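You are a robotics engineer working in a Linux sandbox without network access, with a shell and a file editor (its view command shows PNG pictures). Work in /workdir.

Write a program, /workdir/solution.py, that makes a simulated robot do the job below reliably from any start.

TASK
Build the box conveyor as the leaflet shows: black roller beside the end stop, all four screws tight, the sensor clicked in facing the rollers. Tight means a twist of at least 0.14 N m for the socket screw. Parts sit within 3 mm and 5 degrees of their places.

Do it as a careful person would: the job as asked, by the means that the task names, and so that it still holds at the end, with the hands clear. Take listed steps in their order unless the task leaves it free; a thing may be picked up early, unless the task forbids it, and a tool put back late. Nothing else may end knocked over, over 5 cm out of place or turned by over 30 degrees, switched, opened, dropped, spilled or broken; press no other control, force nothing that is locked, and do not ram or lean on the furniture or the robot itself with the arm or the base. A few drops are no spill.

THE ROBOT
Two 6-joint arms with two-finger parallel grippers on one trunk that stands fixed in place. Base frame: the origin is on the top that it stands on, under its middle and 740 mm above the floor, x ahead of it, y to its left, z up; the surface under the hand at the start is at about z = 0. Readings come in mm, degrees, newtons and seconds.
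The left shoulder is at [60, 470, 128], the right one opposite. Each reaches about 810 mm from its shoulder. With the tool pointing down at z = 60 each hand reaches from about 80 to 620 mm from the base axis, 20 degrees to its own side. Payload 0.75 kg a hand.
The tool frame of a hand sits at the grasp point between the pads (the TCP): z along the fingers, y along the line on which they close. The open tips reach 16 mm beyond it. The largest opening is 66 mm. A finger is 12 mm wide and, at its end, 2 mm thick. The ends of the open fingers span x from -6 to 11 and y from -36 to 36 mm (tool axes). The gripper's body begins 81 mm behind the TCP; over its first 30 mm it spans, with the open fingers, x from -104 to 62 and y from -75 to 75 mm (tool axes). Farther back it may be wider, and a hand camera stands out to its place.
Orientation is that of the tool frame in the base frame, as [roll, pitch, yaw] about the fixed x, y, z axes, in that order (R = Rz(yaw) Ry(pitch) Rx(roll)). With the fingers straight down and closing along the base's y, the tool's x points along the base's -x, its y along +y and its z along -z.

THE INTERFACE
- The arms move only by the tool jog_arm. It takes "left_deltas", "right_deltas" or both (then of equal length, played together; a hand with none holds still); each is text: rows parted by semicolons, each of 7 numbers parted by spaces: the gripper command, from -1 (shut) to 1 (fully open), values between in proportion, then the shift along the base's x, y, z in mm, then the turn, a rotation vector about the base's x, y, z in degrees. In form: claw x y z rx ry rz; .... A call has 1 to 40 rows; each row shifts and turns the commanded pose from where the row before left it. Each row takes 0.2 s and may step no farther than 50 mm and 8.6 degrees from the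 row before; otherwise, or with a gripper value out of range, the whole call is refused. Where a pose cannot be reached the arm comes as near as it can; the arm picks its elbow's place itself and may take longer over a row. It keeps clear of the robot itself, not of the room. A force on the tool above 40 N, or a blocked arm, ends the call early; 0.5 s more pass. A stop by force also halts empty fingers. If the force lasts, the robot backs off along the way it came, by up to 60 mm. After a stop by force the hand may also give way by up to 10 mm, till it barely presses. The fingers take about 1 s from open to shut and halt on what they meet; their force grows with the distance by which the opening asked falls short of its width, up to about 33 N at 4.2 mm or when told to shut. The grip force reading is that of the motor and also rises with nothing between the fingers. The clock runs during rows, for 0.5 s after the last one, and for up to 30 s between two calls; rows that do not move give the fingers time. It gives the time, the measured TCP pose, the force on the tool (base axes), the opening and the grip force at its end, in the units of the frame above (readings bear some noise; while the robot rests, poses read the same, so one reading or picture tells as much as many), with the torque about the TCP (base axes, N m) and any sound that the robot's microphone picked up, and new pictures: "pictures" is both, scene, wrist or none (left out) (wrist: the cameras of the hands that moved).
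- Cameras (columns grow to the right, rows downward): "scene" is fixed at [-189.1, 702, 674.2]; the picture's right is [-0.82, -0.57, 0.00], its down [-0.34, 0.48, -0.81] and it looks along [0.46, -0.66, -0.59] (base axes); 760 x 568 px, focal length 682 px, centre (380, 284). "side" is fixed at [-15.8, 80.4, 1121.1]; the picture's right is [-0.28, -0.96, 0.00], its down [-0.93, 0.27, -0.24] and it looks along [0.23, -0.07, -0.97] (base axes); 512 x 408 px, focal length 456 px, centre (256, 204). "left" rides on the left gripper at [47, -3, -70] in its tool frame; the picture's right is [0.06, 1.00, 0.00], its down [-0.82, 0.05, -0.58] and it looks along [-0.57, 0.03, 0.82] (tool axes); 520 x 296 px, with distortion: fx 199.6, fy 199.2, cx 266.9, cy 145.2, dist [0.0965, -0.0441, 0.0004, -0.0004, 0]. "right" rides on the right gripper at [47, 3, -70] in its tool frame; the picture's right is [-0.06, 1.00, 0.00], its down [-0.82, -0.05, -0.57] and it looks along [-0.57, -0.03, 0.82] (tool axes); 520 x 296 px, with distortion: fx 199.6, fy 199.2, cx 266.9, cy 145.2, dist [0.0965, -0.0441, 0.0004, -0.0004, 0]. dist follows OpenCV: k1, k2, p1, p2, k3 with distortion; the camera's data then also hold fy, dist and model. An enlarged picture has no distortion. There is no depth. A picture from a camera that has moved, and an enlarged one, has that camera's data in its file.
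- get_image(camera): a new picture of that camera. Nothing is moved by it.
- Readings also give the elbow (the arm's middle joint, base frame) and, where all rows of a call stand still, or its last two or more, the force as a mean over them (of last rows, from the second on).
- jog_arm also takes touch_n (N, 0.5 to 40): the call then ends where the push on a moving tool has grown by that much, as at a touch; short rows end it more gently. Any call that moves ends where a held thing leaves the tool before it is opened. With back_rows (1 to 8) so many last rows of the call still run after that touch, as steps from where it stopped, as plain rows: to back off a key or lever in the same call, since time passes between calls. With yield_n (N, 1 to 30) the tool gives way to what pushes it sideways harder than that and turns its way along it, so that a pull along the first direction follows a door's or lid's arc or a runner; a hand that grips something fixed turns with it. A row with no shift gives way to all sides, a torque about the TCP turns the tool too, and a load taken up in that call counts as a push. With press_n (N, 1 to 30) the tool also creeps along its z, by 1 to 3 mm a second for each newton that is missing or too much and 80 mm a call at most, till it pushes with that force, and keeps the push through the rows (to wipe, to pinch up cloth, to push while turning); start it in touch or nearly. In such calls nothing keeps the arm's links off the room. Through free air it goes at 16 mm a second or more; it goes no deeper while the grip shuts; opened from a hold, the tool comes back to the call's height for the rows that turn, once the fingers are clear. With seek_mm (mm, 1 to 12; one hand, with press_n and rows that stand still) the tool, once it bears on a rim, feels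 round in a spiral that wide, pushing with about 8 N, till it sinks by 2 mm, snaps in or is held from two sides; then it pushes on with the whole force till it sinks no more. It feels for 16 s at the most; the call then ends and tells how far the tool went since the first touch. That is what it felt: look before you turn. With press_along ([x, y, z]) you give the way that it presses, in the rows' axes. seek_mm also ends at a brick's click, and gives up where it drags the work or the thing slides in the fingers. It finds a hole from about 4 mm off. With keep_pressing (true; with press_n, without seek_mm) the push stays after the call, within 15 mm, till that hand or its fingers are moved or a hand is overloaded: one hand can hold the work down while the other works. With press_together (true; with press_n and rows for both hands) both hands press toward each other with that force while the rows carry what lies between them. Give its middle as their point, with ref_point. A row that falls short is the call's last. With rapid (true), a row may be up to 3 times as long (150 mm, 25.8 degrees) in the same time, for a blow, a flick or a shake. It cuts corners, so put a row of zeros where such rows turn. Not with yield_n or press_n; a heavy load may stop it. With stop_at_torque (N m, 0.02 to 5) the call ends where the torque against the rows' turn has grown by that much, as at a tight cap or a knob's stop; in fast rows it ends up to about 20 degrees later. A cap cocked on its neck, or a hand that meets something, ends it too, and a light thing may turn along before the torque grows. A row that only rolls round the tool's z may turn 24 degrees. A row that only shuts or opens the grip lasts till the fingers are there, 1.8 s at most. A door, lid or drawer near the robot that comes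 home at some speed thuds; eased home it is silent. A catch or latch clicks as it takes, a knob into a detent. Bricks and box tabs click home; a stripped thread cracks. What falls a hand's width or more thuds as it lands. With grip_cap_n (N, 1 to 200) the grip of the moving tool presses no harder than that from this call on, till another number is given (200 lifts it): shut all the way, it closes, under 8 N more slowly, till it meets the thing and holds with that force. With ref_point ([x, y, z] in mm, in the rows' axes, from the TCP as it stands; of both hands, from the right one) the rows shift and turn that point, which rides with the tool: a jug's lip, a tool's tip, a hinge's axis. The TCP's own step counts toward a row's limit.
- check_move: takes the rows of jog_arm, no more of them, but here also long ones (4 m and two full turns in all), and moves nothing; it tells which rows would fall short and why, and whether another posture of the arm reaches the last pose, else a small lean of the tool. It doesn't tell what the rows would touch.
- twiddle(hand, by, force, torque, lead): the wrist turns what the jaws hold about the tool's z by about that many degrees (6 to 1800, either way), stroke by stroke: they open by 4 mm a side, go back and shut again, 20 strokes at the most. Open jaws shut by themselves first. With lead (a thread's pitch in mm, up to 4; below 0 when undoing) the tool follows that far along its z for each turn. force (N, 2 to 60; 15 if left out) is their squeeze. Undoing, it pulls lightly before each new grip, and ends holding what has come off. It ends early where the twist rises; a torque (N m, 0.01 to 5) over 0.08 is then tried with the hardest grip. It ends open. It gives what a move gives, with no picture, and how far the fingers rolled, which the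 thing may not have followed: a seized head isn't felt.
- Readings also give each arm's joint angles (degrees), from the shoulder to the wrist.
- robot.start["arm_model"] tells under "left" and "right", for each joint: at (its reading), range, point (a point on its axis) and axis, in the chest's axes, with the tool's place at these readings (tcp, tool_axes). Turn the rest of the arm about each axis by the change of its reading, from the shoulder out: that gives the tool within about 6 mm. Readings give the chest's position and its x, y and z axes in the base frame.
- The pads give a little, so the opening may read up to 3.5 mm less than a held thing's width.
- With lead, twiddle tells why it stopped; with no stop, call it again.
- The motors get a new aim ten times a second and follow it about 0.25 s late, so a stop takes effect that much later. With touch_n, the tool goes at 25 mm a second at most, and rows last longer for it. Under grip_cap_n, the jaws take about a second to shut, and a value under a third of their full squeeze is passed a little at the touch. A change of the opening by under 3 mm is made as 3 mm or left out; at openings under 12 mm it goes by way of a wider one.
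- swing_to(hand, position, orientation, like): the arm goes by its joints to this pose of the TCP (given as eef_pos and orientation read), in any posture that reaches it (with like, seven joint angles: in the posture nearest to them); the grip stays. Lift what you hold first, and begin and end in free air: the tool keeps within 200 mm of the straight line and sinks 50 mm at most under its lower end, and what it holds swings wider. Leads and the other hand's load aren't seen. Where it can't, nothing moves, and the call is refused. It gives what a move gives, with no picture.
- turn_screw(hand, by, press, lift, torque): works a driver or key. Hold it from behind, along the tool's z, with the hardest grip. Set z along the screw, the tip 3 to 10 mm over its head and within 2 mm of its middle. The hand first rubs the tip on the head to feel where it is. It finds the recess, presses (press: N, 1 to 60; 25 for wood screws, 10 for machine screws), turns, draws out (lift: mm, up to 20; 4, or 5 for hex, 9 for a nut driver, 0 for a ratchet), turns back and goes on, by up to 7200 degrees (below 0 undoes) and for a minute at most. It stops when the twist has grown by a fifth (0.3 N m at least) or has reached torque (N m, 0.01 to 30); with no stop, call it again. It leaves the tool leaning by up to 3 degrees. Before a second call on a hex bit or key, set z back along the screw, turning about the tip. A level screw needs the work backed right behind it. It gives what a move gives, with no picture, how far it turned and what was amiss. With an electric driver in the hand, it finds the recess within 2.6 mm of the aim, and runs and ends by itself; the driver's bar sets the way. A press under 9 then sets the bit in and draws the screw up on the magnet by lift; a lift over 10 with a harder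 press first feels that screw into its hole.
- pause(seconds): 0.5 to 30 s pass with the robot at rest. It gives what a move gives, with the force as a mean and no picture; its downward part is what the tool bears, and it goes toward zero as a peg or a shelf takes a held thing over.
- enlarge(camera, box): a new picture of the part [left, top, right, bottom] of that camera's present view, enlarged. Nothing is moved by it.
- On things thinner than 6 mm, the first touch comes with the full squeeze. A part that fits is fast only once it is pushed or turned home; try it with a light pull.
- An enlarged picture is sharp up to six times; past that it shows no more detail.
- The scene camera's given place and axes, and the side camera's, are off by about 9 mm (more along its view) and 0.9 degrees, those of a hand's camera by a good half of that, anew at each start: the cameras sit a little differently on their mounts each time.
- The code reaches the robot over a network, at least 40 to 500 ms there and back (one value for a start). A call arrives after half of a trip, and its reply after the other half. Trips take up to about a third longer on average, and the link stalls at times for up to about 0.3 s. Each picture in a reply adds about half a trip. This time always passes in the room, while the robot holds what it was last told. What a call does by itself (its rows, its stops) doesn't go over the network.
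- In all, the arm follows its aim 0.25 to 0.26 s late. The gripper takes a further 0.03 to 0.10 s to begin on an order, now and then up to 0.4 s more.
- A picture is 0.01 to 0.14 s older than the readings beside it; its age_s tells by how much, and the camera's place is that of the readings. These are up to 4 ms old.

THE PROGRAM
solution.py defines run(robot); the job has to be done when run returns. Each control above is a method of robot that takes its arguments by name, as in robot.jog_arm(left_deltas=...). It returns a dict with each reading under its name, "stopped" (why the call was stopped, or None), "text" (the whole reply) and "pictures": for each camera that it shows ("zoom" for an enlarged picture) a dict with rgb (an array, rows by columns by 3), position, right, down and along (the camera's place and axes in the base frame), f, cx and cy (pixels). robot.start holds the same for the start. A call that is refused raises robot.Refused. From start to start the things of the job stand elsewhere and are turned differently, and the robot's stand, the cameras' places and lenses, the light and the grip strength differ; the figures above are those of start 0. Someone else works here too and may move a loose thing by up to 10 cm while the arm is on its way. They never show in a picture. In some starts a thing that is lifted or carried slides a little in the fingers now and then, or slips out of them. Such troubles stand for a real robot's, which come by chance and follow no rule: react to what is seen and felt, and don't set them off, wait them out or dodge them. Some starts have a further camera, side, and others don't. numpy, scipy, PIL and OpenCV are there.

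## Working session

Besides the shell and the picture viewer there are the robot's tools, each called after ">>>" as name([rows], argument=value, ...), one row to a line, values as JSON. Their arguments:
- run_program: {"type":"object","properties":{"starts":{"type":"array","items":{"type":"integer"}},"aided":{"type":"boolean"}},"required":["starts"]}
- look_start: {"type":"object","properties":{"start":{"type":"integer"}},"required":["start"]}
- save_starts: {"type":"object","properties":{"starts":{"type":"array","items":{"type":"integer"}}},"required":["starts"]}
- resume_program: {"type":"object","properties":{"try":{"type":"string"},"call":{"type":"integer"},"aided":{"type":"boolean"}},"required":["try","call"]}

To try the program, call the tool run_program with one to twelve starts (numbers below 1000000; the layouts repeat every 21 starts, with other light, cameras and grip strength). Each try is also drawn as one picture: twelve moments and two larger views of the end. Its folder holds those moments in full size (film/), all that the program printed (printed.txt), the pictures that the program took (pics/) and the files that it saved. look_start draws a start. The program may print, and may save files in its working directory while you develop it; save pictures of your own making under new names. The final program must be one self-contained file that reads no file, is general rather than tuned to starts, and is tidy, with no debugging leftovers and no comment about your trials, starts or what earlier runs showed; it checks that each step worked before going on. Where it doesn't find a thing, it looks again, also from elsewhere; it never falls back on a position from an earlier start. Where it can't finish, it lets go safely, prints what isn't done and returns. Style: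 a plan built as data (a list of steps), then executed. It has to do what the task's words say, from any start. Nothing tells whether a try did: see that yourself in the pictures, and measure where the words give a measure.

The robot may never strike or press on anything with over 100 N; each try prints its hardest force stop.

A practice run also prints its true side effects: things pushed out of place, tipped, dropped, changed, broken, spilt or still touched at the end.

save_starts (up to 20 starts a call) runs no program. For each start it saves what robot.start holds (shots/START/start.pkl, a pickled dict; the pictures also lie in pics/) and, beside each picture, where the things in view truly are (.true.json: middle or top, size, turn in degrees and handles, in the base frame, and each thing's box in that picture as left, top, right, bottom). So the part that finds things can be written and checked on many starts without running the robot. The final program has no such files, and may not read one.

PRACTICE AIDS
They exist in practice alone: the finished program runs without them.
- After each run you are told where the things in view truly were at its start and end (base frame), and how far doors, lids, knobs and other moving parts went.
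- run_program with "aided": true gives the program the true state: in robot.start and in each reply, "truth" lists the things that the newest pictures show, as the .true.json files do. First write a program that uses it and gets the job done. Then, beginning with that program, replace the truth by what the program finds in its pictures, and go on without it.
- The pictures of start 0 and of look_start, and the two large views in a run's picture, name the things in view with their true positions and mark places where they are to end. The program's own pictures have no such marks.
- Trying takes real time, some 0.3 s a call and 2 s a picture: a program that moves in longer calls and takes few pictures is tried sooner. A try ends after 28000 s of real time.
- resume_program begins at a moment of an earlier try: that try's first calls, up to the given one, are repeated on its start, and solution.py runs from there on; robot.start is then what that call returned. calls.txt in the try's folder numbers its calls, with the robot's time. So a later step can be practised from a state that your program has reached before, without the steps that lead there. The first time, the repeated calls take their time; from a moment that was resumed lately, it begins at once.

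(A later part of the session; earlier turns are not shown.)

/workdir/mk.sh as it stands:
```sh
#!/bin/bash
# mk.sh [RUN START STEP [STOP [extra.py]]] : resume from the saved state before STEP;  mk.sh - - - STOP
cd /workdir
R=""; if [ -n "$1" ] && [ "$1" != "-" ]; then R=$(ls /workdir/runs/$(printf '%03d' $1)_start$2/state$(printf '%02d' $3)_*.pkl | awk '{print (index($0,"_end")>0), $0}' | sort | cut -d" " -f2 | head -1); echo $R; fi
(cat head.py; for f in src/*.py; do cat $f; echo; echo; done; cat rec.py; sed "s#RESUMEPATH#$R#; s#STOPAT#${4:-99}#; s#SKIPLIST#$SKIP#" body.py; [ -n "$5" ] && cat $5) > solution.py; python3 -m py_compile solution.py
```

```bash
cd /workdir && cat head.py src/a_geom.py src/b_shape.py src/c_view.py
```

```text
"""Builds the box conveyor: finds the parts with the hand cameras, then works through PLAN and checks every step."""
import re
from contextlib import suppress
from itertools import product

import cv2
import numpy as np
from scipy.linalg import block_diag
from scipy.spatial.transform import Rotation

RAD = np.pi / 180
X, Y, Z = np.eye(3)


# ---------------------------------------------------------------- poses


def rot(vector):
    """Rotation matrix of a rotation vector in degrees."""
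    return cv2.Rodrigues(np.radians(np.asarray(vector, float)))[0]


def rotvec(matrix):
    return Rotation.from_matrix(matrix).as_rotvec(degrees=True)


def pose(place=(0, 0, 0), axes=None):
    T = np.eye(4)
    T[:3, 3] = place
    if axes is not None:
        T[:3, :3] = axes
    return T


def shift(x=0.0, y=0.0, z=0.0):
    return pose((x, y, z))


def turn(x=0.0, y=0.0, z=0.0):
    return pose(axes=rot((x, y, z)))


def inv(T):
    return pose(-T[:3, :3].T @ T[:3, 3], T[:3, :3].T)


def apply(T, points):
    return np.asarray(points, float) @ T[:3, :3].T + T[:3, 3]


def unit(v):
    return np.asarray(v, float) / (np.linalg.norm(v, axis=-1, keepdims=True) + 1e-12)


def twist(d):
    """The pose of a small step: three shifts in mm, three turns in degrees."""
    return pose(d[:3], rot(d[3:]))


def untwist(T):
    return np.r_[T[:3, 3], rotvec(T[:3, :3])]


def gap_to(T, goal):
    """Shift and turn, in base axes, that take pose T to the goal."""
    return np.r_[goal[:3, 3] - T[:3, 3], rotvec(goal[:3, :3] @ T[:3, :3].T)]


def moved(T, d):
    return pose(T[:3, 3] + d[:3], rot(d[3:]) @ T[:3, :3])


def raised(T, dz):
    return shift(z=dz) @ T


def adjoint(T):
    """Carries a step given in T's own axes over to the axes that T is given in."""
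    A = np.zeros((6, 6))
    A[:3, :3] = A[3:, 3:] = T[:3, :3]
    A[:3, 3:] = np.cross(T[:3, 3], T[:3, :3].T).T * RAD
    return A


def heading(v):
    return float(np.degrees(np.arctan2(v[1], v[0])))


def wrap(angle, period=360.0):
    return (angle + period / 2) % period - period / 2


def ramp(values, low, high):
    return np.clip((values - low) / (high - low), 0, 1)


def spread(*sigmas):
    return np.diag(np.square(np.asarray(sigmas, float)))
# ---------------------------------------------------------------- shapes


def rectangle(xs, ys):
    (x0, x1), (y0, y1) = sorted(xs), sorted(ys)
    return [(x0, y0), (x1, y0), (x1, y1), (x0, y1)]


class Shape:
    """Convex solids, the edges that they may show in a picture, and by how many mm their outline may seem to swell."""

    def __init__(self, fuzz=0.12):
        self.solids, self.rows, self.fuzz = [], [], fuzz

    def edge(self, a, b, normal_1, normal_2, crease=True, weight=1.0):
        self.rows.append(np.r_[a, b, normal_1, normal_2, float(crease), weight])

    def ring(self, centre, radius, normal=(0, 0, 1), weight=1.0, sides=16):
        """The rim of a hole in a face."""
        n = unit(normal)
        a = unit(np.cross(n, (0.6, 0.8, 0.0) if abs(n[2]) > 0.5 else (0, 0, 1)))
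        angles = np.arange(sides + 1) * 2 * np.pi / sides
        rim = centre + radius * 1.013 * (np.outer(np.cos(angles), a) + np.outer(np.sin(angles), np.cross(n, a)))
        for p, q in zip(rim, rim[1:]):
            self.edge(p, q, n, n, weight=weight)
        return self

    def prism(self, outline, low, high, T=np.eye(4), weight=1.0, creases=True, upper=None):
        """A convex outline (anticlockwise) drawn out along z; it may taper to an upper outline."""
        foot, top = (apply(T, np.c_[o, np.full(len(o), z)]) for o, z in ((outline, low), (outline if upper is None else upper, high)))
        normals, up = unit(np.cross(np.roll(foot, -1, 0) - foot, top - foot)), T[:3, 2]
        planes = np.vstack([np.c_[normals, -(normals * foot).sum(1)], np.r_[up, -up @ top[0]], np.r_[-up, up @ foot[0]]])
        self.solids.append((planes, np.vstack([foot, top])))
        for i in range(len(foot) if weight else 0):
            j = (i + 1) % len(foot)
            self.edge(foot[i], top[i], normals[i - 1], normals[i], creases and normals[i - 1] @ normals[i] < 0.5, weight)
            self.edge(top[i], top[j], up, normals[i], creases, weight)
            self.edge(foot[i], foot[j], -up, normals[i], creases, weight)
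        return self

    def box(self, xs, ys, zs, corner=0.0, **how):
        (x0, x1), (y0, y1), c = sorted(xs), sorted(ys), corner
        outline = rectangle(xs, ys)
        if c:
            centres = [(x0 + c, y0 + c), (x1 - c, y0 + c), (x1 - c, y1 - c), (x0 + c, y1 - c)]
            outline = [(x + c * np.cos(a), y + c * np.sin(a)) for k, (x, y) in enumerate(centres)
                       for a in np.radians(180 + 90 * k + np.array([0, 30, 60, 90]))]
        return self.prism(outline, *zs, **how)

    def cylinder(self, radius, low, high, sides=24, **how):
        angles = np.arange(sides) * 2 * np.pi / sides
        radius = radius * 2 / (1 + np.cos(np.pi / sides))
        return self.prism(radius * np.c_[np.cos(angles), np.sin(angles)], low, high, **how)

    def join(self, other, T, edges=True):
        """Takes in another shape at a pose."""
        self.solids += other.placed(T)
        for row in other.rows if edges else ():
            self.rows.append(np.r_[apply(T, row[:6].reshape(2, 3)).ravel(), (row[6:12].reshape(2, 3) @ T[:3, :3].T).ravel(), row[12:]])
        return self

    def placed(self, T):
        """The solids (planes and corners) at a pose."""
        back = inv(T)
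        return [(planes @ back, apply(T, corners)) for planes, corners in self.solids]

    def outline(self, view, T, spacing):
        """Points on the edges that face the camera: places, directions, weights, outward normals."""
        rows = np.array(self.rows)
        eye = apply(inv(T), view.T[:3, 3])
        sight = unit(eye - (rows[:, 0:3] + rows[:, 3:6]) / 2)
        first, second = (sight * rows[:, 6:9]).sum(1), (sight * rows[:, 9:12]).sum(1)
        rim = (first > 0) != (second > 0)
        rows[:, 13] *= np.where(rim, 1.0, rows[:, 12] * ramp(np.minimum(first, second), 0.03, 0.2))
        rows, rim = rows[rows[:, 13] > 0], rim[rows[:, 13] > 0]
        a, b = rows[:, 0:3], rows[:, 3:6]
        length = np.linalg.norm(b - a, axis=1)
        along = unit(b - a)
        nearest = a + along * np.clip(((eye - a) * along).sum(1), 0, length)[:, None]
        pixels = length * view.f / np.maximum(np.linalg.norm(nearest - eye, axis=1), 30)
        counts = np.clip(np.ceil(pixels / spacing), 1, 200).astype(int)
        index = np.repeat(np.arange(len(rows)), counts)
        part = (np.arange(len(index)) - np.repeat(np.cumsum(counts) - counts, counts) + 0.5) / counts[index]
        points = a[index] + (b - a)[index] * part[:, None]
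        steps = ((b - a) / counts[:, None])[index]
        outward = (rows[:, 6:9] + rows[:, 9:12]) * rim[:, None]
        return points, steps, rows[index, 13], outward[index]


def bounds(solids):
    """The lowest and the highest corner of the box round each solid."""
    corners, firsts = np.concatenate([c for _, c in solids]), np.cumsum([0] + [len(c) for _, c in solids[:-1]])
    return np.minimum.reduceat(corners, firsts), np.maximum.reduceat(corners, firsts)


def hidden(eye, points, solids, slack=1.0):
    """Which of the points lie behind one of the solids, seen from the eye."""
    result = np.zeros(len(points), bool)
    if not (len(points) and solids):
        return result
    rays, (low, high) = points - eye, bounds(solids)
    length = np.linalg.norm(rays, axis=1)
    between = np.flatnonzero(((low < np.maximum(points.max(0), eye)) & (high > np.minimum(points.min(0), eye))).all(1))
    towards, radius = (low + high)[between] / 2 - eye, np.linalg.norm((high - low)[between], axis=1, keepdims=True) / 2
    reach = towards @ rays.T / length
    passing = ((towards ** 2).sum(1, keepdims=True) - reach ** 2 < radius ** 2) & (reach - radius < length)
    for k in np.flatnonzero(passing.any(1)):
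        planes, near = solids[between[k]][0], np.flatnonzero(passing[k] & ~result)
        rate = planes[:, :3] @ rays[near].T + 1e-9
        cross = -(planes[:, :3] @ eye + planes[:, 3] + 0.12)[:, None] / rate
        enter, leave = np.where(rate < 0, cross, 0.0).max(0), np.where(rate >= 0, cross, 1.0).min(0)
        result[near] = (enter < leave) & (enter < 1 - slack / length[near])
    return result


def clearances(centres, radii, solids, far=20.0):
    """For each set of balls, how far it stays from each of the solids (at most far)."""
    result = np.full((len(centres), len(solids)), far)
    if not result.size:
        return result
    centres, (low, high) = np.ascontiguousarray(np.moveaxis(centres, 2, 0)), bounds(solids)
    near = (((centres + radii).max(2).T[:, None] + far > low) & ((centres - radii).min(2).T[:, None] - far < high)).all(2)
    for k in np.flatnonzero(near.any(0)):
        planes, each = solids[k][0], centres[:, near[:, k]]
        distance = (planes[:, :3] @ each.reshape(3, -1) + planes[:, 3:]).max(0).reshape(each.shape[1:]) - radii
        result[near[:, k], k] = np.minimum(distance.min(1), far)
    return result
# ---------------------------------------------------------------- pictures


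def disc(radius):
    return cv2.getStructuringElement(cv2.MORPH_ELLIPSE, (2 * int(radius) + 1,) * 2)


def camera_pose(picture):
    axes = np.c_[picture["right"], picture["down"], picture["along"]]
    return pose(picture["position"], Rotation.from_matrix(axes).as_matrix())


def shrunk(picture, f):
    """The picture with a focal length of at most f pixels."""
    k = min(f / picture["f"], 1.0)
    rgb = cv2.resize(picture["rgb"], None, fx=k, fy=k, interpolation=cv2.INTER_AREA)
    return dict(picture, rgb=rgb, **{name: k * picture[name] for name in ("f", "cx", "cy")})


class View:
    """A picture without distortion, and the pose of its camera."""

    def __init__(self, picture, T=None, gains=1.0):
        self.rgb = (picture["rgb"] * gains).astype(np.float32)
        self.f = float(picture["f"])
        self.centre = np.array([picture["cx"], picture["cy"]], float) - 0.5
        self.size = np.array(self.rgb.shape[1::-1])
        self.T = camera_pose(picture) if T is None else T
        self.blind = np.zeros(self.rgb.shape[:2], bool)
        self.layers = {}

    def project(self, points):
        p = apply(inv(self.T), points)
        return self.centre + self.f * p[..., :2] / np.maximum(p[..., 2:], 1.0)

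    def rays(self, pixels):
        flat = (np.asarray(pixels, float) - self.centre) / self.f
        return np.concatenate([flat, np.ones(flat.shape[:-1] + (1,))], -1) @ self.T[:3, :3].T

    def on_level(self, pixels, z):
        rays = self.rays(pixels)
        return self.T[:3, 3] + rays * ((z - self.T[2, 3]) / np.minimum(rays[..., 2:], -1e-3))

    def shows(self, pixels, margin=0, covered=None):
        (x, y), (width, height) = np.moveaxis(pixels, -1, 0), self.size - 1
        inside = (x >= margin) & (x <= width - margin) & (y >= margin) & (y <= height - margin)
        blind = self.blind if covered is None else self.blind | covered
        return inside & ~blind[(inside * y + 0.5).astype(int), (inside * x + 0.5).astype(int)]

    def silhouette(self, solids, grow=0):
        mask = np.zeros(self.blind.shape, np.uint8)
        back = inv(self.T)
        for _, corners in solids:
            depth = apply(back, corners)[:, 2]
            ahead, behind = corners[depth > 8], corners[depth <= 8]
            part = (depth[depth > 8, None] - 8) / (depth[depth > 8, None] - depth[depth <= 8])
            cut = ahead[:, None] + part[..., None] * (behind - ahead[:, None])
            if len(ahead):
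                pixels = np.round(self.project(np.vstack([ahead, cut.reshape(-1, 3)])) * 4).astype(np.int32)
                cv2.fillConvexPoly(mask, cv2.convexHull(pixels), 1, shift=2)
        return cv2.dilate(mask, disc(grow)) > 0

    def layer(self, name):
        if name not in self.layers:
            self.layers[name] = LAYERS[name](self).astype(np.float32)
        return self.layers[name]

    def sample(self, name, pixels):
        p = pixels.astype(np.float32)
        return cv2.remap(self.layer(name), p[..., 0], p[..., 1], cv2.INTER_LINEAR, borderMode=cv2.BORDER_REPLICATE)


def plain_layer(view):
    """Brightness and two colour differences, scaled so that a clear edge is a step of about one."""
    r, g, b = np.moveaxis(np.sqrt(cv2.GaussianBlur(view.rgb, (0, 0), 0.6) + 8), -1, 0)
    return np.dstack([(r + g + b) / 3, 1.2 * (r - g), 0.9 * (b - (r + g) / 2)]) / 1.5


def dark_layer(view):
    return -np.sqrt(np.minimum(cv2.GaussianBlur(view.rgb.mean(2), (0, 0), 0.7), 100) + 4) / 1.1


def hues_layer(view):
    return cv2.cvtColor(cv2.GaussianBlur(view.rgb, (0, 0), 0.8) + 6, cv2.COLOR_RGB2HSV)


def tint(hue, width, paleness):
    """A layer that is 1 where the picture has this hue."""
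    def layer(view):
        h, s, _ = np.moveaxis(view.layer("hues"), -1, 0)
        return ramp(np.abs(wrap(h - hue)), 1.3 * width, 0.7 * width) * ramp(s, 0.7 * paleness, 1.3 * paleness)
    return layer


def grey_layer(view):
    _, s, v = np.moveaxis(view.layer("hues"), -1, 0)
    return ramp(s, 0.3, 0.16) * (1 - view.layer("table")) * ramp(v, 45, 65)


def black_layer(view):
    v = view.layer("hues")[..., 2]
    return np.maximum(ramp(v, 45, 30), ramp(v, 100, 75) * (1 - view.layer("table")) * (1 - view.layer("wood")) * (1 - view.layer("blue")))


def closed(values, radius):
    return cv2.morphologyEx(values, cv2.MORPH_CLOSE, np.ones((2 * int(radius) + 1,) * 2, np.uint8))


def speck_layer(view):
    """What is nearly black, a glint on that, or a small gap in wood."""
    v, dull = view.layer("hues")[..., 2], 1 - view.layer("table")
    wood, black = view.layer("wood") * ramp(v, 60, 90), ramp(v, 68, 34)
    gaps = np.maximum(closed(wood, view.f / 20) - wood, closed(black, view.f / 60))
    return np.maximum(black, gaps * dull * ramp(v, 190, 150))


LAYERS = {"plain": plain_layer, "dark": dark_layer, "hues": hues_layer, "grey": grey_layer, "black": black_layer, "speck": speck_layer,
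          "table": tint(145, 45, 0.11), "blue": tint(220, 25, 0.3), "yellow": tint(47, 9, 0.5), "wood": tint(30, 14, 0.3),
          "orange": tint(20, 9, 0.5)}
TABLE_COLOUR = np.array([89.0, 115.0, 99.0])


def white_balance(pictures):
    """Gains that give the table top its proper green."""
    rgb = np.vstack([cv2.blur(p["rgb"], (3, 3)).reshape(-1, 3) for p in pictures]).astype(float)
    r, g, b = rgb.T
    green = (g > 1.12 * r + 3) & (g > 0.98 * b) & (g > 35)
    return TABLE_COLOUR / np.median(rgb[green], 0) if green.sum() > 500 else np.ones(3)


class Marks:
    """The steps in a picture that lie across the edges of a shape, near where these are expected."""

    def __init__(self, view, shape, T, reach, blockers, layer, spacing=4.0):
        self.view = view
        points, steps, weights, outward = shape.outline(view, T, spacing)
        world = apply(T, points)
        pixels = view.project(world)
        keep = view.shows(pixels, 3) & (apply(inv(view.T), world)[:, 2] > 15)
        keep[keep] = ~hidden(view.T[:3, 3], world[keep], shape.placed(T) + list(blockers))
        self.points, world, pixels = points[keep], world[keep], pixels[keep]
        along = view.project(world + steps[keep] @ T[:3, :3].T) - pixels
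        self.weights = weights[keep] * np.minimum(np.linalg.norm(along, axis=1) / spacing, 1.0)
        along = unit(along)
        self.normals = np.c_[along[:, 1], -along[:, 0]]
        side = ((view.project(world + 0.1 * outward[keep] @ T[:3, :3].T) - pixels) * self.normals).sum(1)
        self.normals[side < 0] *= -1
        self.pixels, self.rim = pixels, np.abs(side) > 1e-9
        self.swells = self.rim[:, None] * np.clip(self.points[:, :1] / 50 + (np.inf, 0), -1, 1)
        self.offsets = self.strengths = np.zeros((len(pixels), 1))
        if len(pixels):
            self.search(along, reach, layer)

    def search(self, along, reach, layer):
        steps = np.arange(-reach - 2, reach + 3)
        line = self.pixels[:, None] + steps[:, None] * self.normals[:, None]
        values = sum(self.view.sample(layer, line + k * along[:, None]) for k in (-1.3, 0, 1.3)) / 3
        slope = values[:, :-2] - values[:, 2:]
        if slope.ndim == 3:
            slope = np.linalg.norm(slope, axis=2)
        else:
            slope = np.where(self.rim[:, None], np.maximum(slope, 0), np.abs(slope))
        left, middle, right = slope[:, :-2], slope[:, 1:-1], slope[:, 2:]
        peak = (middle > left) & (middle >= right) & self.view.shows(line[:, 2:-2], 1)
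        offsets = steps[2:-2] + 0.5 * (left - right) / np.minimum(left - 2 * middle + right, -1e-6) * peak
        strengths = peak * middle ** 2 / (middle ** 2 + 0.4 ** 2)
        best = np.argsort(-strengths, axis=1)[:, :5]
        self.offsets, self.strengths = np.take_along_axis(offsets, best, 1), np.take_along_axis(strengths, best, 1)

    def misses(self, T):
        """How far each step lies from its edge, and how that edge moves with the pose and with a swelling of the outline."""
        C = inv(self.view.T) @ T
        p = apply(C, self.points)
        scale = self.view.f / np.maximum(p[:, 2], 1.0)
        across = np.einsum("na,na->n", self.normals, p[:, :2]) * scale
        pull = self.normals @ C[:2, :3] * scale[:, None] - np.outer(across * scale / self.view.f, C[2, :3])
        torque = self.points[:, [1, 2, 0]] * pull[:, [2, 0, 1]] - self.points[:, [2, 0, 1]] * pull[:, [1, 2, 0]]
        now = across + np.einsum("na,na->n", self.view.centre - self.pixels, self.normals)
        return self.offsets - now[:, None], np.hstack([pull, torque * RAD, self.swells * scale[:, None]])


class Fit:
    """The pose of a shape that agrees best with the edges in some pictures and with a guess."""

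    def __init__(self, shape, views, guess, cover, blockers=(), layer="plain", widths=(6, 3, 1.5, 0.9), start=None):
        self.T, self.support, self.count = guess if start is None else start, 0.0, 0.0
        prior = np.linalg.inv(cover)
        self.information = np.zeros((6, 6))
        for width in widths:
            marks = [Marks(v, shape, self.T, int(3 * width + 2), blockers, layer) for v in views]
            self.marks = [m for m in marks if len(m.points)]
            for _ in range(6):
                self.information, pull, self.support, self.count = self.equations(width, shape.fuzz * max(width, 1))
                step = np.linalg.solve(self.information + prior, pull - prior @ untwist(inv(guess) @ self.T))
                self.T = self.T @ twist(step)
                if np.abs(step).max() < 0.01:
                    break
        self.surprise = untwist(inv(guess) @ self.T) @ prior @ untwist(inv(guess) @ self.T)
        self.share, self.score = self.support / max(self.count, 1e-6), self.support - 0.55 * self.count

    def equations(self, width, fuzz):
        information, pull, support, count = np.zeros((6, 6)), np.zeros(6), 0.0, 0.0
        for marks in self.marks:
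            miss, J = marks.misses(self.T)
            belief = marks.strengths * np.exp(-0.5 * (miss / width) ** 2)
            total = belief.sum(1)
            weight = marks.weights * total / (total + 0.12)
            mean = (belief * miss).sum(1) / (total + 1e-9)
            trust = weight / (0.8 + 0.6 * width ** 2)
            A, b = J.T @ (J * trust[:, None]), J.T @ (trust * mean)
            swelling = A[:6, 6:] @ np.linalg.inv(A[6:, 6:] + np.eye(2) / fuzz ** 2)
            information += A[:6, :6] - swelling @ A[6:, :6]
            pull += b[:6] - swelling @ b[6:]
            support += weight.sum()
            count += marks.weights.sum()
        return information, pull, support, count
```

```bash
cd /workdir && cat src/d_links.py src/e_belief.py src/f_parts.py
```

```text
# ---------------------------------------------------------------- the links of an arm

JOINT_AXES = np.array([Z, Y, Y, Z, Y, Z])
JOINT_RANGES = np.array([(-165, 165), (-60, 77), (36, 165), (-125, 125), (14, 120), (-168, 168)], float)


class Links:
    """Kinematics in these joints: swing, lean from upright, elbow bend, forearm roll, wrist bend, tool roll."""

    def __init__(self, model, chest):
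        points = np.array(model["point"], float) + chest
        self.shoulder = points[1]
        self.upper, self.fore = np.linalg.norm(points[3] - points[1]), np.linalg.norm(points[5] - points[3])
        self.hand = np.linalg.norm(model["tcp"] + chest - points[5])

    def chain(self, q):
        """The pose of every joint (it turns about its axis in JOINT_AXES), and of the tool."""
        offsets = [self.shoulder, 0, self.upper * Z, self.fore * Z, 0, 0]
        T, frames = np.eye(4), []
        for offset, axis, angle in zip(offsets, JOINT_AXES, q):
            T = T @ pose(offset, rot(axis * angle))
            frames.append(T)
        return np.array(frames), T @ shift(z=self.hand)

    def levers(self, frames, tool):
        """The axes of the joints, and the lever of a weight at the tool about each of them, in half metres."""
        axes = np.einsum("jab,jb->ja", frames[:, :3, :3], JOINT_AXES)
        return axes, (np.cross(tool[:3, 3] - frames[:, :3, 3], -Z) * axes).sum(1) / 500

    def elbows(self, q):
        return self.shoulder + self.upper * Rotation.from_euler("ZY", q[:, :2], degrees=True).apply(Z)

    def tools(self, q):
        """The tool's poses for many sets of joint angles."""
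        forearm = Rotation.from_euler("ZY", np.c_[q[:, 0], q[:, 1] + q[:, 2]], degrees=True)
        T = np.tile(np.eye(4), (len(q), 1, 1))
        T[:, :3, :3] = (forearm * Rotation.from_euler("ZYZ", q[:, 3:], degrees=True)).as_matrix()
        T[:, :3, 3] = self.elbows(q) + self.fore * forearm.apply(Z) + self.hand * T[:, :3, 2]
        return T

    def joints(self, T):
        """Joint angles for one tool pose or many; the elbow is straight where a pose is too far."""
        x, y, z = np.moveaxis(T[..., :3, 3] - self.hand * T[..., :3, 2] - self.shoulder, -1, 0)
        swing, span = np.arctan2(y, x), np.sqrt(x * x + y * y + z * z)
        bend = np.arccos(np.clip((span ** 2 - self.upper ** 2 - self.fore ** 2) / (2 * self.upper * self.fore), -1, 1))
        lean = np.arctan2(np.hypot(x, y), z) - np.arctan2(self.fore * np.sin(bend), self.upper + self.fore * np.cos(bend))
        c, s, cp, sp = np.cos(swing), np.sin(swing), np.cos(lean + bend), np.sin(lean + bend)
        forearm = np.stack([np.stack(row, -1) for row in ((c * cp, s * cp, -sp), (-s, c, 0 * c), (c * sp, s * sp, cp))], -2)
        W = forearm @ T[..., :3, :3]
        wrist = [np.arctan2(W[..., 1, 2], W[..., 0, 2]), np.arccos(np.clip(W[..., 2, 2], -1, 1)), np.arctan2(W[..., 2, 1], -W[..., 2, 0])]
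        return np.degrees(np.stack([swing, lean, bend] + wrist, -1))

    def fold_room(self, tools, gap):
        """How far the hand stays from the wide berth that the robot keeps round the foot of the arm."""
        balls = np.array([(-7, 0, -131, 76), (-80, 0, -123, 28), (1, gap / 2 + 2, -22, 22), (1, -gap / 2 - 2, -22, 22)])
        centres = balls[:, :3] @ np.swapaxes(tools[:, :3, :3], 1, 2) + tools[:, None, :3, 3]
        return (np.linalg.norm(centres - (*self.shoulder[:2], 22), axis=2) - 125 - balls[:, 3]).min(1)

    def drawn_in(self, T, share):
        """The pose at the same height, within reach, and by that share nearer to an easy distance from the shoulder."""
        wrist = T[:3, 3] - self.hand * T[:3, 2] - self.shoulder
        out = np.hypot(*wrist[:2])
        wanted = min(out + share * (330 - out), np.sqrt(max(575 ** 2 - wrist[2] ** 2, 200 ** 2)))
        return shift(*wrist[:2] * (wanted / out - 1)) @ T


def hand_balls(gap):
    """Balls (centre and radius, tool axes) that stand for the gripper; on the fingers they are mere points."""
    balls = [(x, 0, z, r) for x, z, r in ((50, -78, 12), (50, -96, 17), (28, -94, 18), (-45, -108, 27), (-75, -110, 28),
                                          (-100, -114, 30), (0, -135, 42), (0, -175, 41), (0, -215, 40))]
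    balls += [(-8, y, -96, 25) for y in (-42, -21, 0, 21, 42)]
    for side in (1, -1):
        balls += [(x, side * (gap / 2 + y), z, 0) for x in (-27, -13, 1, 15, 29) for y in (3.5, 25) for z in (-46, -62, -78)]
        balls += [(-5, side * (gap / 2 + 26), -95, 19)]
        for up in (0, 2.5, 5, 8, 12, 16, 21, 26, 32, 39, 47):
            balls += [(x, side * (gap / 2 + y), 16 - up, 0) for x in np.linspace(-3.2 - 0.285 * up, 8 + 0.225 * up, 3)
                      for y in (0.065 * up, 2 + 0.36 * up)]
    return np.array(balls, float)
# ---------------------------------------------------------------- what the readings miss


class Belief:
    """One Kalman filter for the errors of both arms and for the poses of all things."""

    def __init__(self):
        self.members, self.cover = [], np.zeros((0, 0))

    def slots(self, member):
        first = sum(m.size for m in self.members[:self.members.index(member)])
        return slice(first, first + member.size)

    def add(self, member, cover):
        self.drop(member)
        self.members.append(member)
        self.cover = block_diag(self.cover, cover)

    def drop(self, member):
        if member in self.members:
            self.cover = np.delete(np.delete(self.cover, self.slots(member), 0), self.slots(member), 1)
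            self.members.remove(member)

    def fade(self, member, keep, noise):
        at = self.slots(member)
        self.cover[at] *= keep[:, None]
        self.cover[:, at] *= keep
        self.cover[at, at] += noise

    def learn(self, H, information, pull):
        """Takes in a measurement of H times the errors, given in information form."""
        soften = np.linalg.inv(4 * np.eye(6) + information @ spread(0.08, 0.08, 0.08, 0.03, 0.03, 0.03))
        information, pull, across = soften @ information, soften @ pull, self.cover @ H.T
        gain = across @ np.linalg.inv(np.eye(6) + information @ H @ across)
        for member in self.members:
            member.adjust(gain[self.slots(member)] @ pull)
        self.cover -= gain @ information @ across.T
        self.cover = (self.cover + self.cover.T) / 2


class Calibration:
    """The errors of one arm: a step at each joint, sag, and a part that holds only near the present pose."""

    NEARBY = np.array([0.4, 0.4, 0.4, 0.12, 0.12, 0.12])
    size = 46

    def __init__(self, links, belief):
        self.links, self.belief = links, belief
        sigmas = [np.r_[1.5, 1.5, 1.5, 0.5 + 1.8 * axis] for axis in JOINT_AXES]
        belief.add(self, spread(*np.ravel(sigmas), 1, 1, 1, 1, *self.NEARBY))
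        self.x, self.last = np.zeros(self.size), np.eye(4)

    def adjust(self, step):
        self.x += step

    def model(self, reading):
        """The true pose of the tool, and how it depends on the errors (in the tool's axes)."""
        frames, tool = self.links.chain(self.links.joints(reading))
        levers = self.links.levers(frames, tool)[1]
        sag = np.r_[0, self.x[36:40] * levers[1:5], 0]
        T, before, bent = np.eye(4), np.eye(4), []
        for j, frame in enumerate(frames):
            T = T @ inv(before) @ frame @ turn(*JOINT_AXES[j] * sag[j]) @ twist(self.x[6 * j:6 * j + 6])
            before = frame
            bent.append(T)
        T = T @ inv(before) @ reading @ twist(self.x[40:])
        steps = [adjoint(inv(T) @ frame) for frame in bent]
        return T, np.hstack(steps + [steps[j][:, 3:] @ JOINT_AXES[j][:, None] * levers[j] for j in range(1, 5)] + [np.eye(6)])

    def true(self, reading):
        return self.model(reading)[0]

    def reading_for(self, goal):
        reading = goal
        for _ in range(5):
            reading = reading @ inv(self.true(reading)) @ goal
        return reading

    def offsets(self):
        """About how much each joint's true angle exceeds its reading."""
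        return (self.x[:36].reshape(6, 6)[:, 3:] * JOINT_AXES).sum(1)

    def travel(self, reading):
        """Forgets the part that holds only near by, as far as the tool has moved on."""
        way = gap_to(self.last, reading)
        keep = np.exp(-np.linalg.norm(way[:3]) / 200 - np.linalg.norm(way[3:]) / 50)
        self.x[40:] *= keep
        self.belief.fade(self, np.r_[np.ones(40), np.full(6, keep)], spread(*np.zeros(40), *self.NEARBY) * (1 - keep ** 2))
        self.last = reading
# ---------------------------------------------------------------- the kit
# The frame's x runs towards the end stop, its y towards the sensor socket; its origin lies between the four screws.

WALL_TOP, END_WALL_TOP, SOCKET_TOP, FLOOR = 50.0, 39.8, 55.8, 5.8
SLOTS = np.arange(-150.0, 151.0, 50.0)
RAIL_LINE, SCREW_AT, PIN_AT = 68.9, 125.0, 75.0
SOCKET, END_WALL = (25.0, 98.0), 190.1
LENS, ALONG_X = np.array([0, -13.4, 10]), turn(y=90)


def frame_wall(shape, side):
    """One of the two long walls: notches for the axles, pins and screw holes for a rail."""
    inner, back, outer = side * np.array([53.9, 61.85, 82.05])
    first, last, top, low, bevel = -177.8, 199.9, WALL_TOP, WALL_TOP - 14, WALL_TOP - 2
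    shape.box((first, last), (inner, outer), (0, low), weight=0).box((first, last), (back, outer), (0, top), weight=0)
    shape.edge((first, outer, top), (last, outer, top), Z, side * Y)
    shape.edge((first, outer, 0), (last, outer, 0), -Z, side * Y, weight=0.2)
    shape.edge((first, inner, FLOOR), (180.2, inner, FLOOR), Z, -side * Y, weight=0.2)
    shape.edge((first, inner, FLOOR), (first, inner, top), -X, -side * Y, weight=0.5)
    for x, normal in ((first, -X), (last, X)):
        shape.edge((x, outer, top), (x, inner, top), Z, normal)
        shape.edge((x, outer, 0), (x, outer, top), normal, side * Y, weight=0.5)
    for a, b in zip(np.r_[first, SLOTS + 6.2], np.r_[SLOTS - 6.2, last]):
        shape.box((a, b), (inner, back), (0, top), weight=0)
        shape.box((max(a - 1.8, first), min(b + 1.8, last)), (inner, back), (0, bevel), weight=0)
        shape.edge((a, inner, top), (b, inner, top), Z, -side * Y)
    for x in SLOTS:
        for k in (1, -1):
            slope = unit((-k, 0, 1))
            shape.edge((x + k * 6.2, inner, top), (x + k * 6.2, back, top), Z, slope)
            shape.edge((x + k * 4.4, inner, bevel), (x + k * 4.4, back, bevel), slope, -k * X)
            shape.edge((x + k * 4.4, inner, bevel), (x + k * 4.4, inner, low), -side * Y, -k * X)
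        shape.edge((x - 4.4, inner, low), (x + 4.4, inner, low), Z, -side * Y)
        shape.edge((x - 6.2, back, top), (x + 6.2, back, top), Z, -side * Y)
    for k in (1, -1):
        shape.ring((k * SCREW_AT, side * RAIL_LINE, top), 4.2).ring((k * SCREW_AT, side * 30, 7.5), 4, weight=0.5)
        shape.cylinder(2.85, top, top + 8.3, 12, T=shift(k * PIN_AT, side * RAIL_LINE), creases=False)


def frame_shape():
    shape = Shape(0.05)
    for side in (1, -1):
        frame_wall(shape, side)
        shape.cylinder(3.75, END_WALL_TOP, END_WALL_TOP + 17, 12, T=shift(END_WALL, side * 30), creases=False)
        x = END_WALL + side * 9.85
        shape.edge((x, -53.9, END_WALL_TOP), (x, 53.9, END_WALL_TOP), Z, side * X)
    shape.box((180.25, 199.9), (-53.9, 53.9), (0, END_WALL_TOP), weight=0).box((-177.8, 199.9), (-54, 54), (0, FLOOR), weight=0)
    shape.edge((-177.8, -53.9, FLOOR), (-177.8, 53.9, FLOOR), Z, -X, weight=0.5)
    shape.box((-18, 18), (-15.9, 15.9), (WALL_TOP - 14, SOCKET_TOP), T=shift(*SOCKET))
    mouth = np.c_[np.add(rectangle((-12.4, 12.4), (-10.9, 10.9)), SOCKET), np.full(4, SOCKET_TOP)]
    for a, b in zip(mouth, np.roll(mouth, -1, 0)):
        shape.edge(a, b, Z, Z)
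    return shape


def frame_kind(seated=()):
    """The frame with the parts of these steps on it."""
    bulk = Shape().box((-178, 200), (54, 82), (0, WALL_TOP)).box((-178, 200), (-54, -82), (0, WALL_TOP))
    bulk.box((180, 200), (-54, 54), (0, END_WALL_TOP)).box((-178, 200), (-54, 54), (0, FLOOR))
    bulk.box((-18, 18), (-16, 16), (WALL_TOP - 14, SOCKET_TOP), T=shift(*SOCKET))
    for k, side in product((1, -1), (1, -1)):
        bulk.box((-3, 3), (-3, 3), (0, WALL_TOP + 8.5), T=shift(k * PIN_AT, side * RAIL_LINE))
    bulk.box((-4, 4), (-34, 34), (0, END_WALL_TOP + 17), T=shift(END_WALL))
    shape = frame_shape()
    for step in seated:
        bulk.join(step.kind.bulk, step.seat)
        if step.kind.length > 60:
            shape.join(step.kind.shape, step.seat, step.kind not in ROLLERS)
    return Kind("frame", shape, "plain", [], (40, 40, 0.2, 0.05, 0.05, 10), bulk=bulk)


def finger_shape(gap):
    shape = Shape()
    for side in (1, -1):
        base, root, tip = (side * (gap / 2 + np.array(ys)) for ys in ((3.5, 25), (3.4, 18.6), (0.35, 2.0)))
        shape.prism(rectangle((-16, 18.1), root), -31, 16, upper=rectangle((-2.6, 7.5), tip), creases=False)
        shape.prism(rectangle((-27, 29), base), -48, -31, upper=rectangle((-18, 20), root), weight=0)
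        shape.box((-27, 29), base, (-80, -48), weight=0)
    return shape


def roller_shape(fuzz):
    shape = Shape(fuzz).cylinder(13.9, -51.6, 51.6, T=ALONG_X, creases=False)
    return shape.cylinder(3.8, 51, 61, 12, T=ALONG_X, weight=2).cylinder(3.8, -61, -51, 12, T=ALONG_X, weight=2)


def bar_shape(length, width, height, holes):
    shape = Shape().box((-length / 2, length / 2), (-width / 2, width / 2), (-height / 2, height / 2), 2.5)
    for (x, radius), k, face in product(holes, (1, -1), (Z, -Z)):
        shape.ring(k * x * X + face * height / 2, radius, face, 2.5)
    return shape


def sensor_shape():
    shape = Shape().box((-11.9, 11.9), (-9.85, 9.85), (-19.8, 19.8), 1.5).cylinder(6.7, 9.85, 12.7, 16, T=shift(z=10) @ turn(x=90), creases=False, weight=2)
    return shape.ring(LENS, 4.3, -Y)


def rest_shape(length):
    shape, ends = Shape(), (-length / 2, length / 2)
    return shape.box(ends, (-68, 68), (0, 6)).box(ends, (54, 64.4), (6, 27), weight=0.5).box(ends, (-54, -64.4), (6, 27), weight=0.5)


def holder_shape(berth):
    """The screw holder with the driver that stands in it, and a berth round the driver's handle."""
    shape = Shape().box((-98, 98), (-34, 34), (0, 6)).box((-98, 53), (-18, 18), (6, 16), weight=0.5)
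    shape.box((53, 98), (-18, 18), (6, 42), weight=0.5).cylinder(3, 42, 60, 8, T=shift(77.5), weight=0)
    return shape.cylinder(14.3 + berth, 60, 126 + berth, 12, T=shift(77.5), creases=False, weight=0.5)


class Kind:
    """A kind of thing: its shape, its colour, the poses in which it may lie and how far these may be off."""

    def __init__(self, name, shape, layer, rests, sway, count=1, bulk=None, symmetry=180):
        self.name, self.shape, self.layer, self.rests, self.count = name, shape, layer, rests, count
        self.bulk, self.cover, self.symmetry = bulk or shape, spread(*sway), symmetry
        corners = np.vstack([c for _, c in self.bulk.solids])
        low, high = corners.min(0), corners.max(0)
        self.length, along = (high - low).max(), np.eye(3)[(high - low).argmax()]
        self.radius = np.sort(high - low)[1] / 2
        self.spine = (low + high) / 2 + np.outer(np.linspace(-1, 1, 3 + int(self.length / 20)), along) * (self.length / 2 - 0.6 * self.radius)
        self.holds, self.turns, self.skews = [], [np.eye(4)], []

    def lowest(self, T):
        return min(corners[:, 2].min() for _, corners in self.shape.placed(T))

    def flat(self, T):
        """The nearest pose in which it lies flat on the table."""
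        options = []
        for rest, turned in product(self.rests, self.turns):
            axis = np.cross((T @ turned)[:3, :3] @ rest[2, :3], Z)
            if (T @ turned)[2, :3] @ rest[2, :3] > 0:
                options.append((np.linalg.norm(axis), pose(T[:3, 3], rot(axis / RAD) @ T[:3, :3])))
        level = min(options, key=lambda option: option[0], default=(0, T))[1]
        return raised(level, -self.lowest(level))

    def lookalikes(self, T):
        """The poses that have about the same footprint as this one."""
        if self.name == "sensor":
            flips = [T @ turn(y=over) @ turn(z=roll) for over in (0, 180) for roll in (0, 90, 180, 270)]
            return [T] + [self.flat(each) if abs(self.lowest(T)) < 5 else each for each in flips[1:]]
        angles = {"screw holder": (0, 180), "roller rest": (0, 90), "screw": (0, 180)}.get(self.name, (0,))
        slips = (0,) + (10, -10) * int(self.length > 130) + (SCREW_AT - PIN_AT, PIN_AT - SCREW_AT) * (self.name == "rail")
        return [pose(T[:3, 3], rot(angle * Z) @ T[:3, :3]) @ shift(slip) for angle in angles for slip in slips]


FLAT = (6, 6, 1.5, 0.4, 0.4, 3)
LEAFLET = Kind("leaflet", Shape().box((-206, 206), (0, 2), (0, 300), T=turn(x=-28)), "plain", [], (25, 15, 2, 0.5, 0.5, 4),
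               bulk=Shape().prism([(0, 0), (170, 0), (170, 270), (143, 270)], -208, 208, T=pose(axes=np.c_[Y, Z, X])))
HOLDER = Kind("screw holder", holder_shape(0), "wood", [np.eye(4)], FLAT, bulk=holder_shape(6), symmetry=360)
ROLLER_RESTS = tuple(Kind("roller rest", rest_shape(length), "wood", [np.eye(4)], FLAT) for length in (188, 140))
RAIL_REST = Kind("rail rest", Shape().box((-92, 92), (-8.5, 8.5), (0, 4)).box((92, 108), (-46, 46), (0, 12))
                 .box((-108, -92), (-46, 46), (0, 12)), "wood", [np.eye(4)], FLAT)
STEEL_ROLLER = Kind("steel roller", roller_shape(1.0), "grey", [shift(z=19)], (4, 4, 2, 0.01, 3, 4), 6)
BLACK_ROLLER = Kind("black roller", roller_shape(0.25), "black", [shift(z=19)], (4, 4, 3, 0.01, 3, 4))
RAIL = Kind("rail", bar_shape(340, 26, 14, ((PIN_AT, 3.2), (SCREW_AT, 4.5))), "blue", [shift(z=14)], (8, 6, 6, 6, 2, 3), 2)
END_STOP = Kind("end stop", bar_shape(100, 20, 32, ((30, 4.2),)), "yellow", [shift(z=16)], (6, 6, 3, 3, 3, 6))
SENSOR = Kind("sensor", sensor_shape(), "orange", [shift(z=12.5) @ turn(x=82), shift(z=20), shift(z=10) @ turn(x=-90),
                                                   shift(z=12) @ turn(y=90), shift(z=12) @ turn(y=-90), shift(z=20) @ turn(x=180)],
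              (4, 4, 4, 4, 6, 5), bulk=Shape().box((-12, 12), (-13, 13), (-20, 20)))
SCREW = Kind("screw", Shape(0.07).cylinder(6.45, 6, 13.85, 16, creases=False).cylinder(3.7, -12.9, 6, 12, creases=False).ring(13.85 * Z, 3.4),
             "speck", [shift(z=5.5) @ turn(x=81), shift(z=18)], (4, 3, 3, 8, 12, 0.01), 4, symmetry=360)
LARGE = (RAIL, STEEL_ROLLER, BLACK_ROLLER, END_STOP, SENSOR, HOLDER, RAIL_REST, *ROLLER_RESTS)
ROLLERS = (STEEL_ROLLER, BLACK_ROLLER)
PARTS = (STEEL_ROLLER, BLACK_ROLLER, RAIL, SCREW, END_STOP, SENSOR)


def fitting(kind, above, entry, play, *ends):
    """How a part goes in: the heights over its seat where it is clear of the frame and where it enters,
    how far it may seem off when it is home, and the regions to look at."""
    kind.above, kind.entry, kind.play = above, entry, play
    kind.ends = [np.array(list(product(*ranges)), float) for ranges in ends]


for roller in ROLLERS:
    fitting(roller, 24, 13.8, 5.0, ((42, 70), (-16, 16), (8, 30)), ((-42, -70), (-16, 16), (8, 30)))
fitting(RAIL, 8.5, 8.3, 3.0, ((60, 135), (-16, 16), (-7, 20)), ((-60, -135), (-16, 16), (-7, 20)))
fitting(SCREW, 14, 14, 3.5, ((-12, 12), (-12, 12), (0, 40)))
fitting(END_STOP, 17, 17, 3.0, ((20, 55), (-14, 14), (-16, 30)), ((-20, -55), (-14, 14), (-16, 30)))
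fitting(SENSOR, 9, 8.8, 3.3, ((-18, 18), (-16, 16), (-5, 36)))
```

```bash
cd /workdir && ./mk.sh 31 38 17 18
```

```text
/workdir/runs/031_start38/state17_901.pkl
```

>>> resume_program(try="031_start38", call=901, aided=true)

```text
start 38: the program ran to its end; ended at 1307 s after 133 calls; force stops 2, the hardest at 40 N; side effects: none; picture: runs/035_start38/film.png
truly, at the start (base frame, mm): steel roller middle [342.0, 487.0, 14.0], turned 45.0 degrees; steel roller middle [280.0, 334.0, 22.0], turned -90.0 degrees; steel roller middle [280.0, 286.0, 22.0], turned -90.0 degrees; steel roller middle [280.0, 238.0, 22.0], turned -90.0 degrees; steel roller middle [507.0, 365.0, 22.0], turned -117.0 degrees; steel roller middle [485.0, 323.0, 22.0], turned -117.0 degrees; brake roller middle [463.0, 280.0, 22.0], turned -117.0 degrees; guide rail middle [187.0, 33.0, 7.0], turned 96.0 degrees; guide rail middle [497.0, -25.0, 19.0], turned -92.0 degrees; end stop middle [409.0, -228.0, 16.0], turned -28.0 degrees; socket screw middle [172.0, -268.0, 18.0], turned -70.0 degrees; socket screw middle [185.0, -304.0, 18.0], turned -70.0 degrees; socket screw middle [198.0, -340.0, 18.0], turned -70.0 degrees; socket screw middle [197.0, -510.0, 5.0], turned 103.0 degrees; box sensor middle [499.0, -324.0, 11.0], turned 27.0 degrees; rail rest middle [467.0, -23.0, 6.0], turned -92.0 degrees
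truly, at the end (base frame, mm): steel roller middle [303.0, -115.0, 40.0], turned -90.0 degrees; steel roller middle [304.0, 135.0, 40.0], turned -90.0 degrees; steel roller middle [303.0, 85.0, 40.0], turned -90.0 degrees; steel roller middle [302.0, -65.0, 40.0], turned 90.0 degrees; steel roller middle [303.0, -15.0, 40.0], turned -90.0 degrees; steel roller middle [304.0, 35.0, 40.0], turned 90.0 degrees; brake roller middle [303.0, -165.0, 40.0], turned -90.0 degrees; guide rail middle [234.0, -15.0, 57.0], turned 90.0 degrees; guide rail middle [372.0, -15.0, 57.0], turned -90.0 degrees; end stop middle [409.0, -228.0, 16.0], turned -28.0 degrees; socket screw middle [372.0, -140.0, 58.0], turned -30.0 degrees; socket screw middle [372.0, 110.0, 58.0], turned 29.0 degrees; socket screw middle [234.0, -140.0, 58.0], turned 167.0 degrees; socket screw middle [234.0, 110.0, 63.0], turned 10.0 degrees; box sensor middle [499.0, -324.0, 11.0], turned 27.0 degrees; roller rest middle [280.0, 312.0, 14.0], turned -90.0 degrees
192
```

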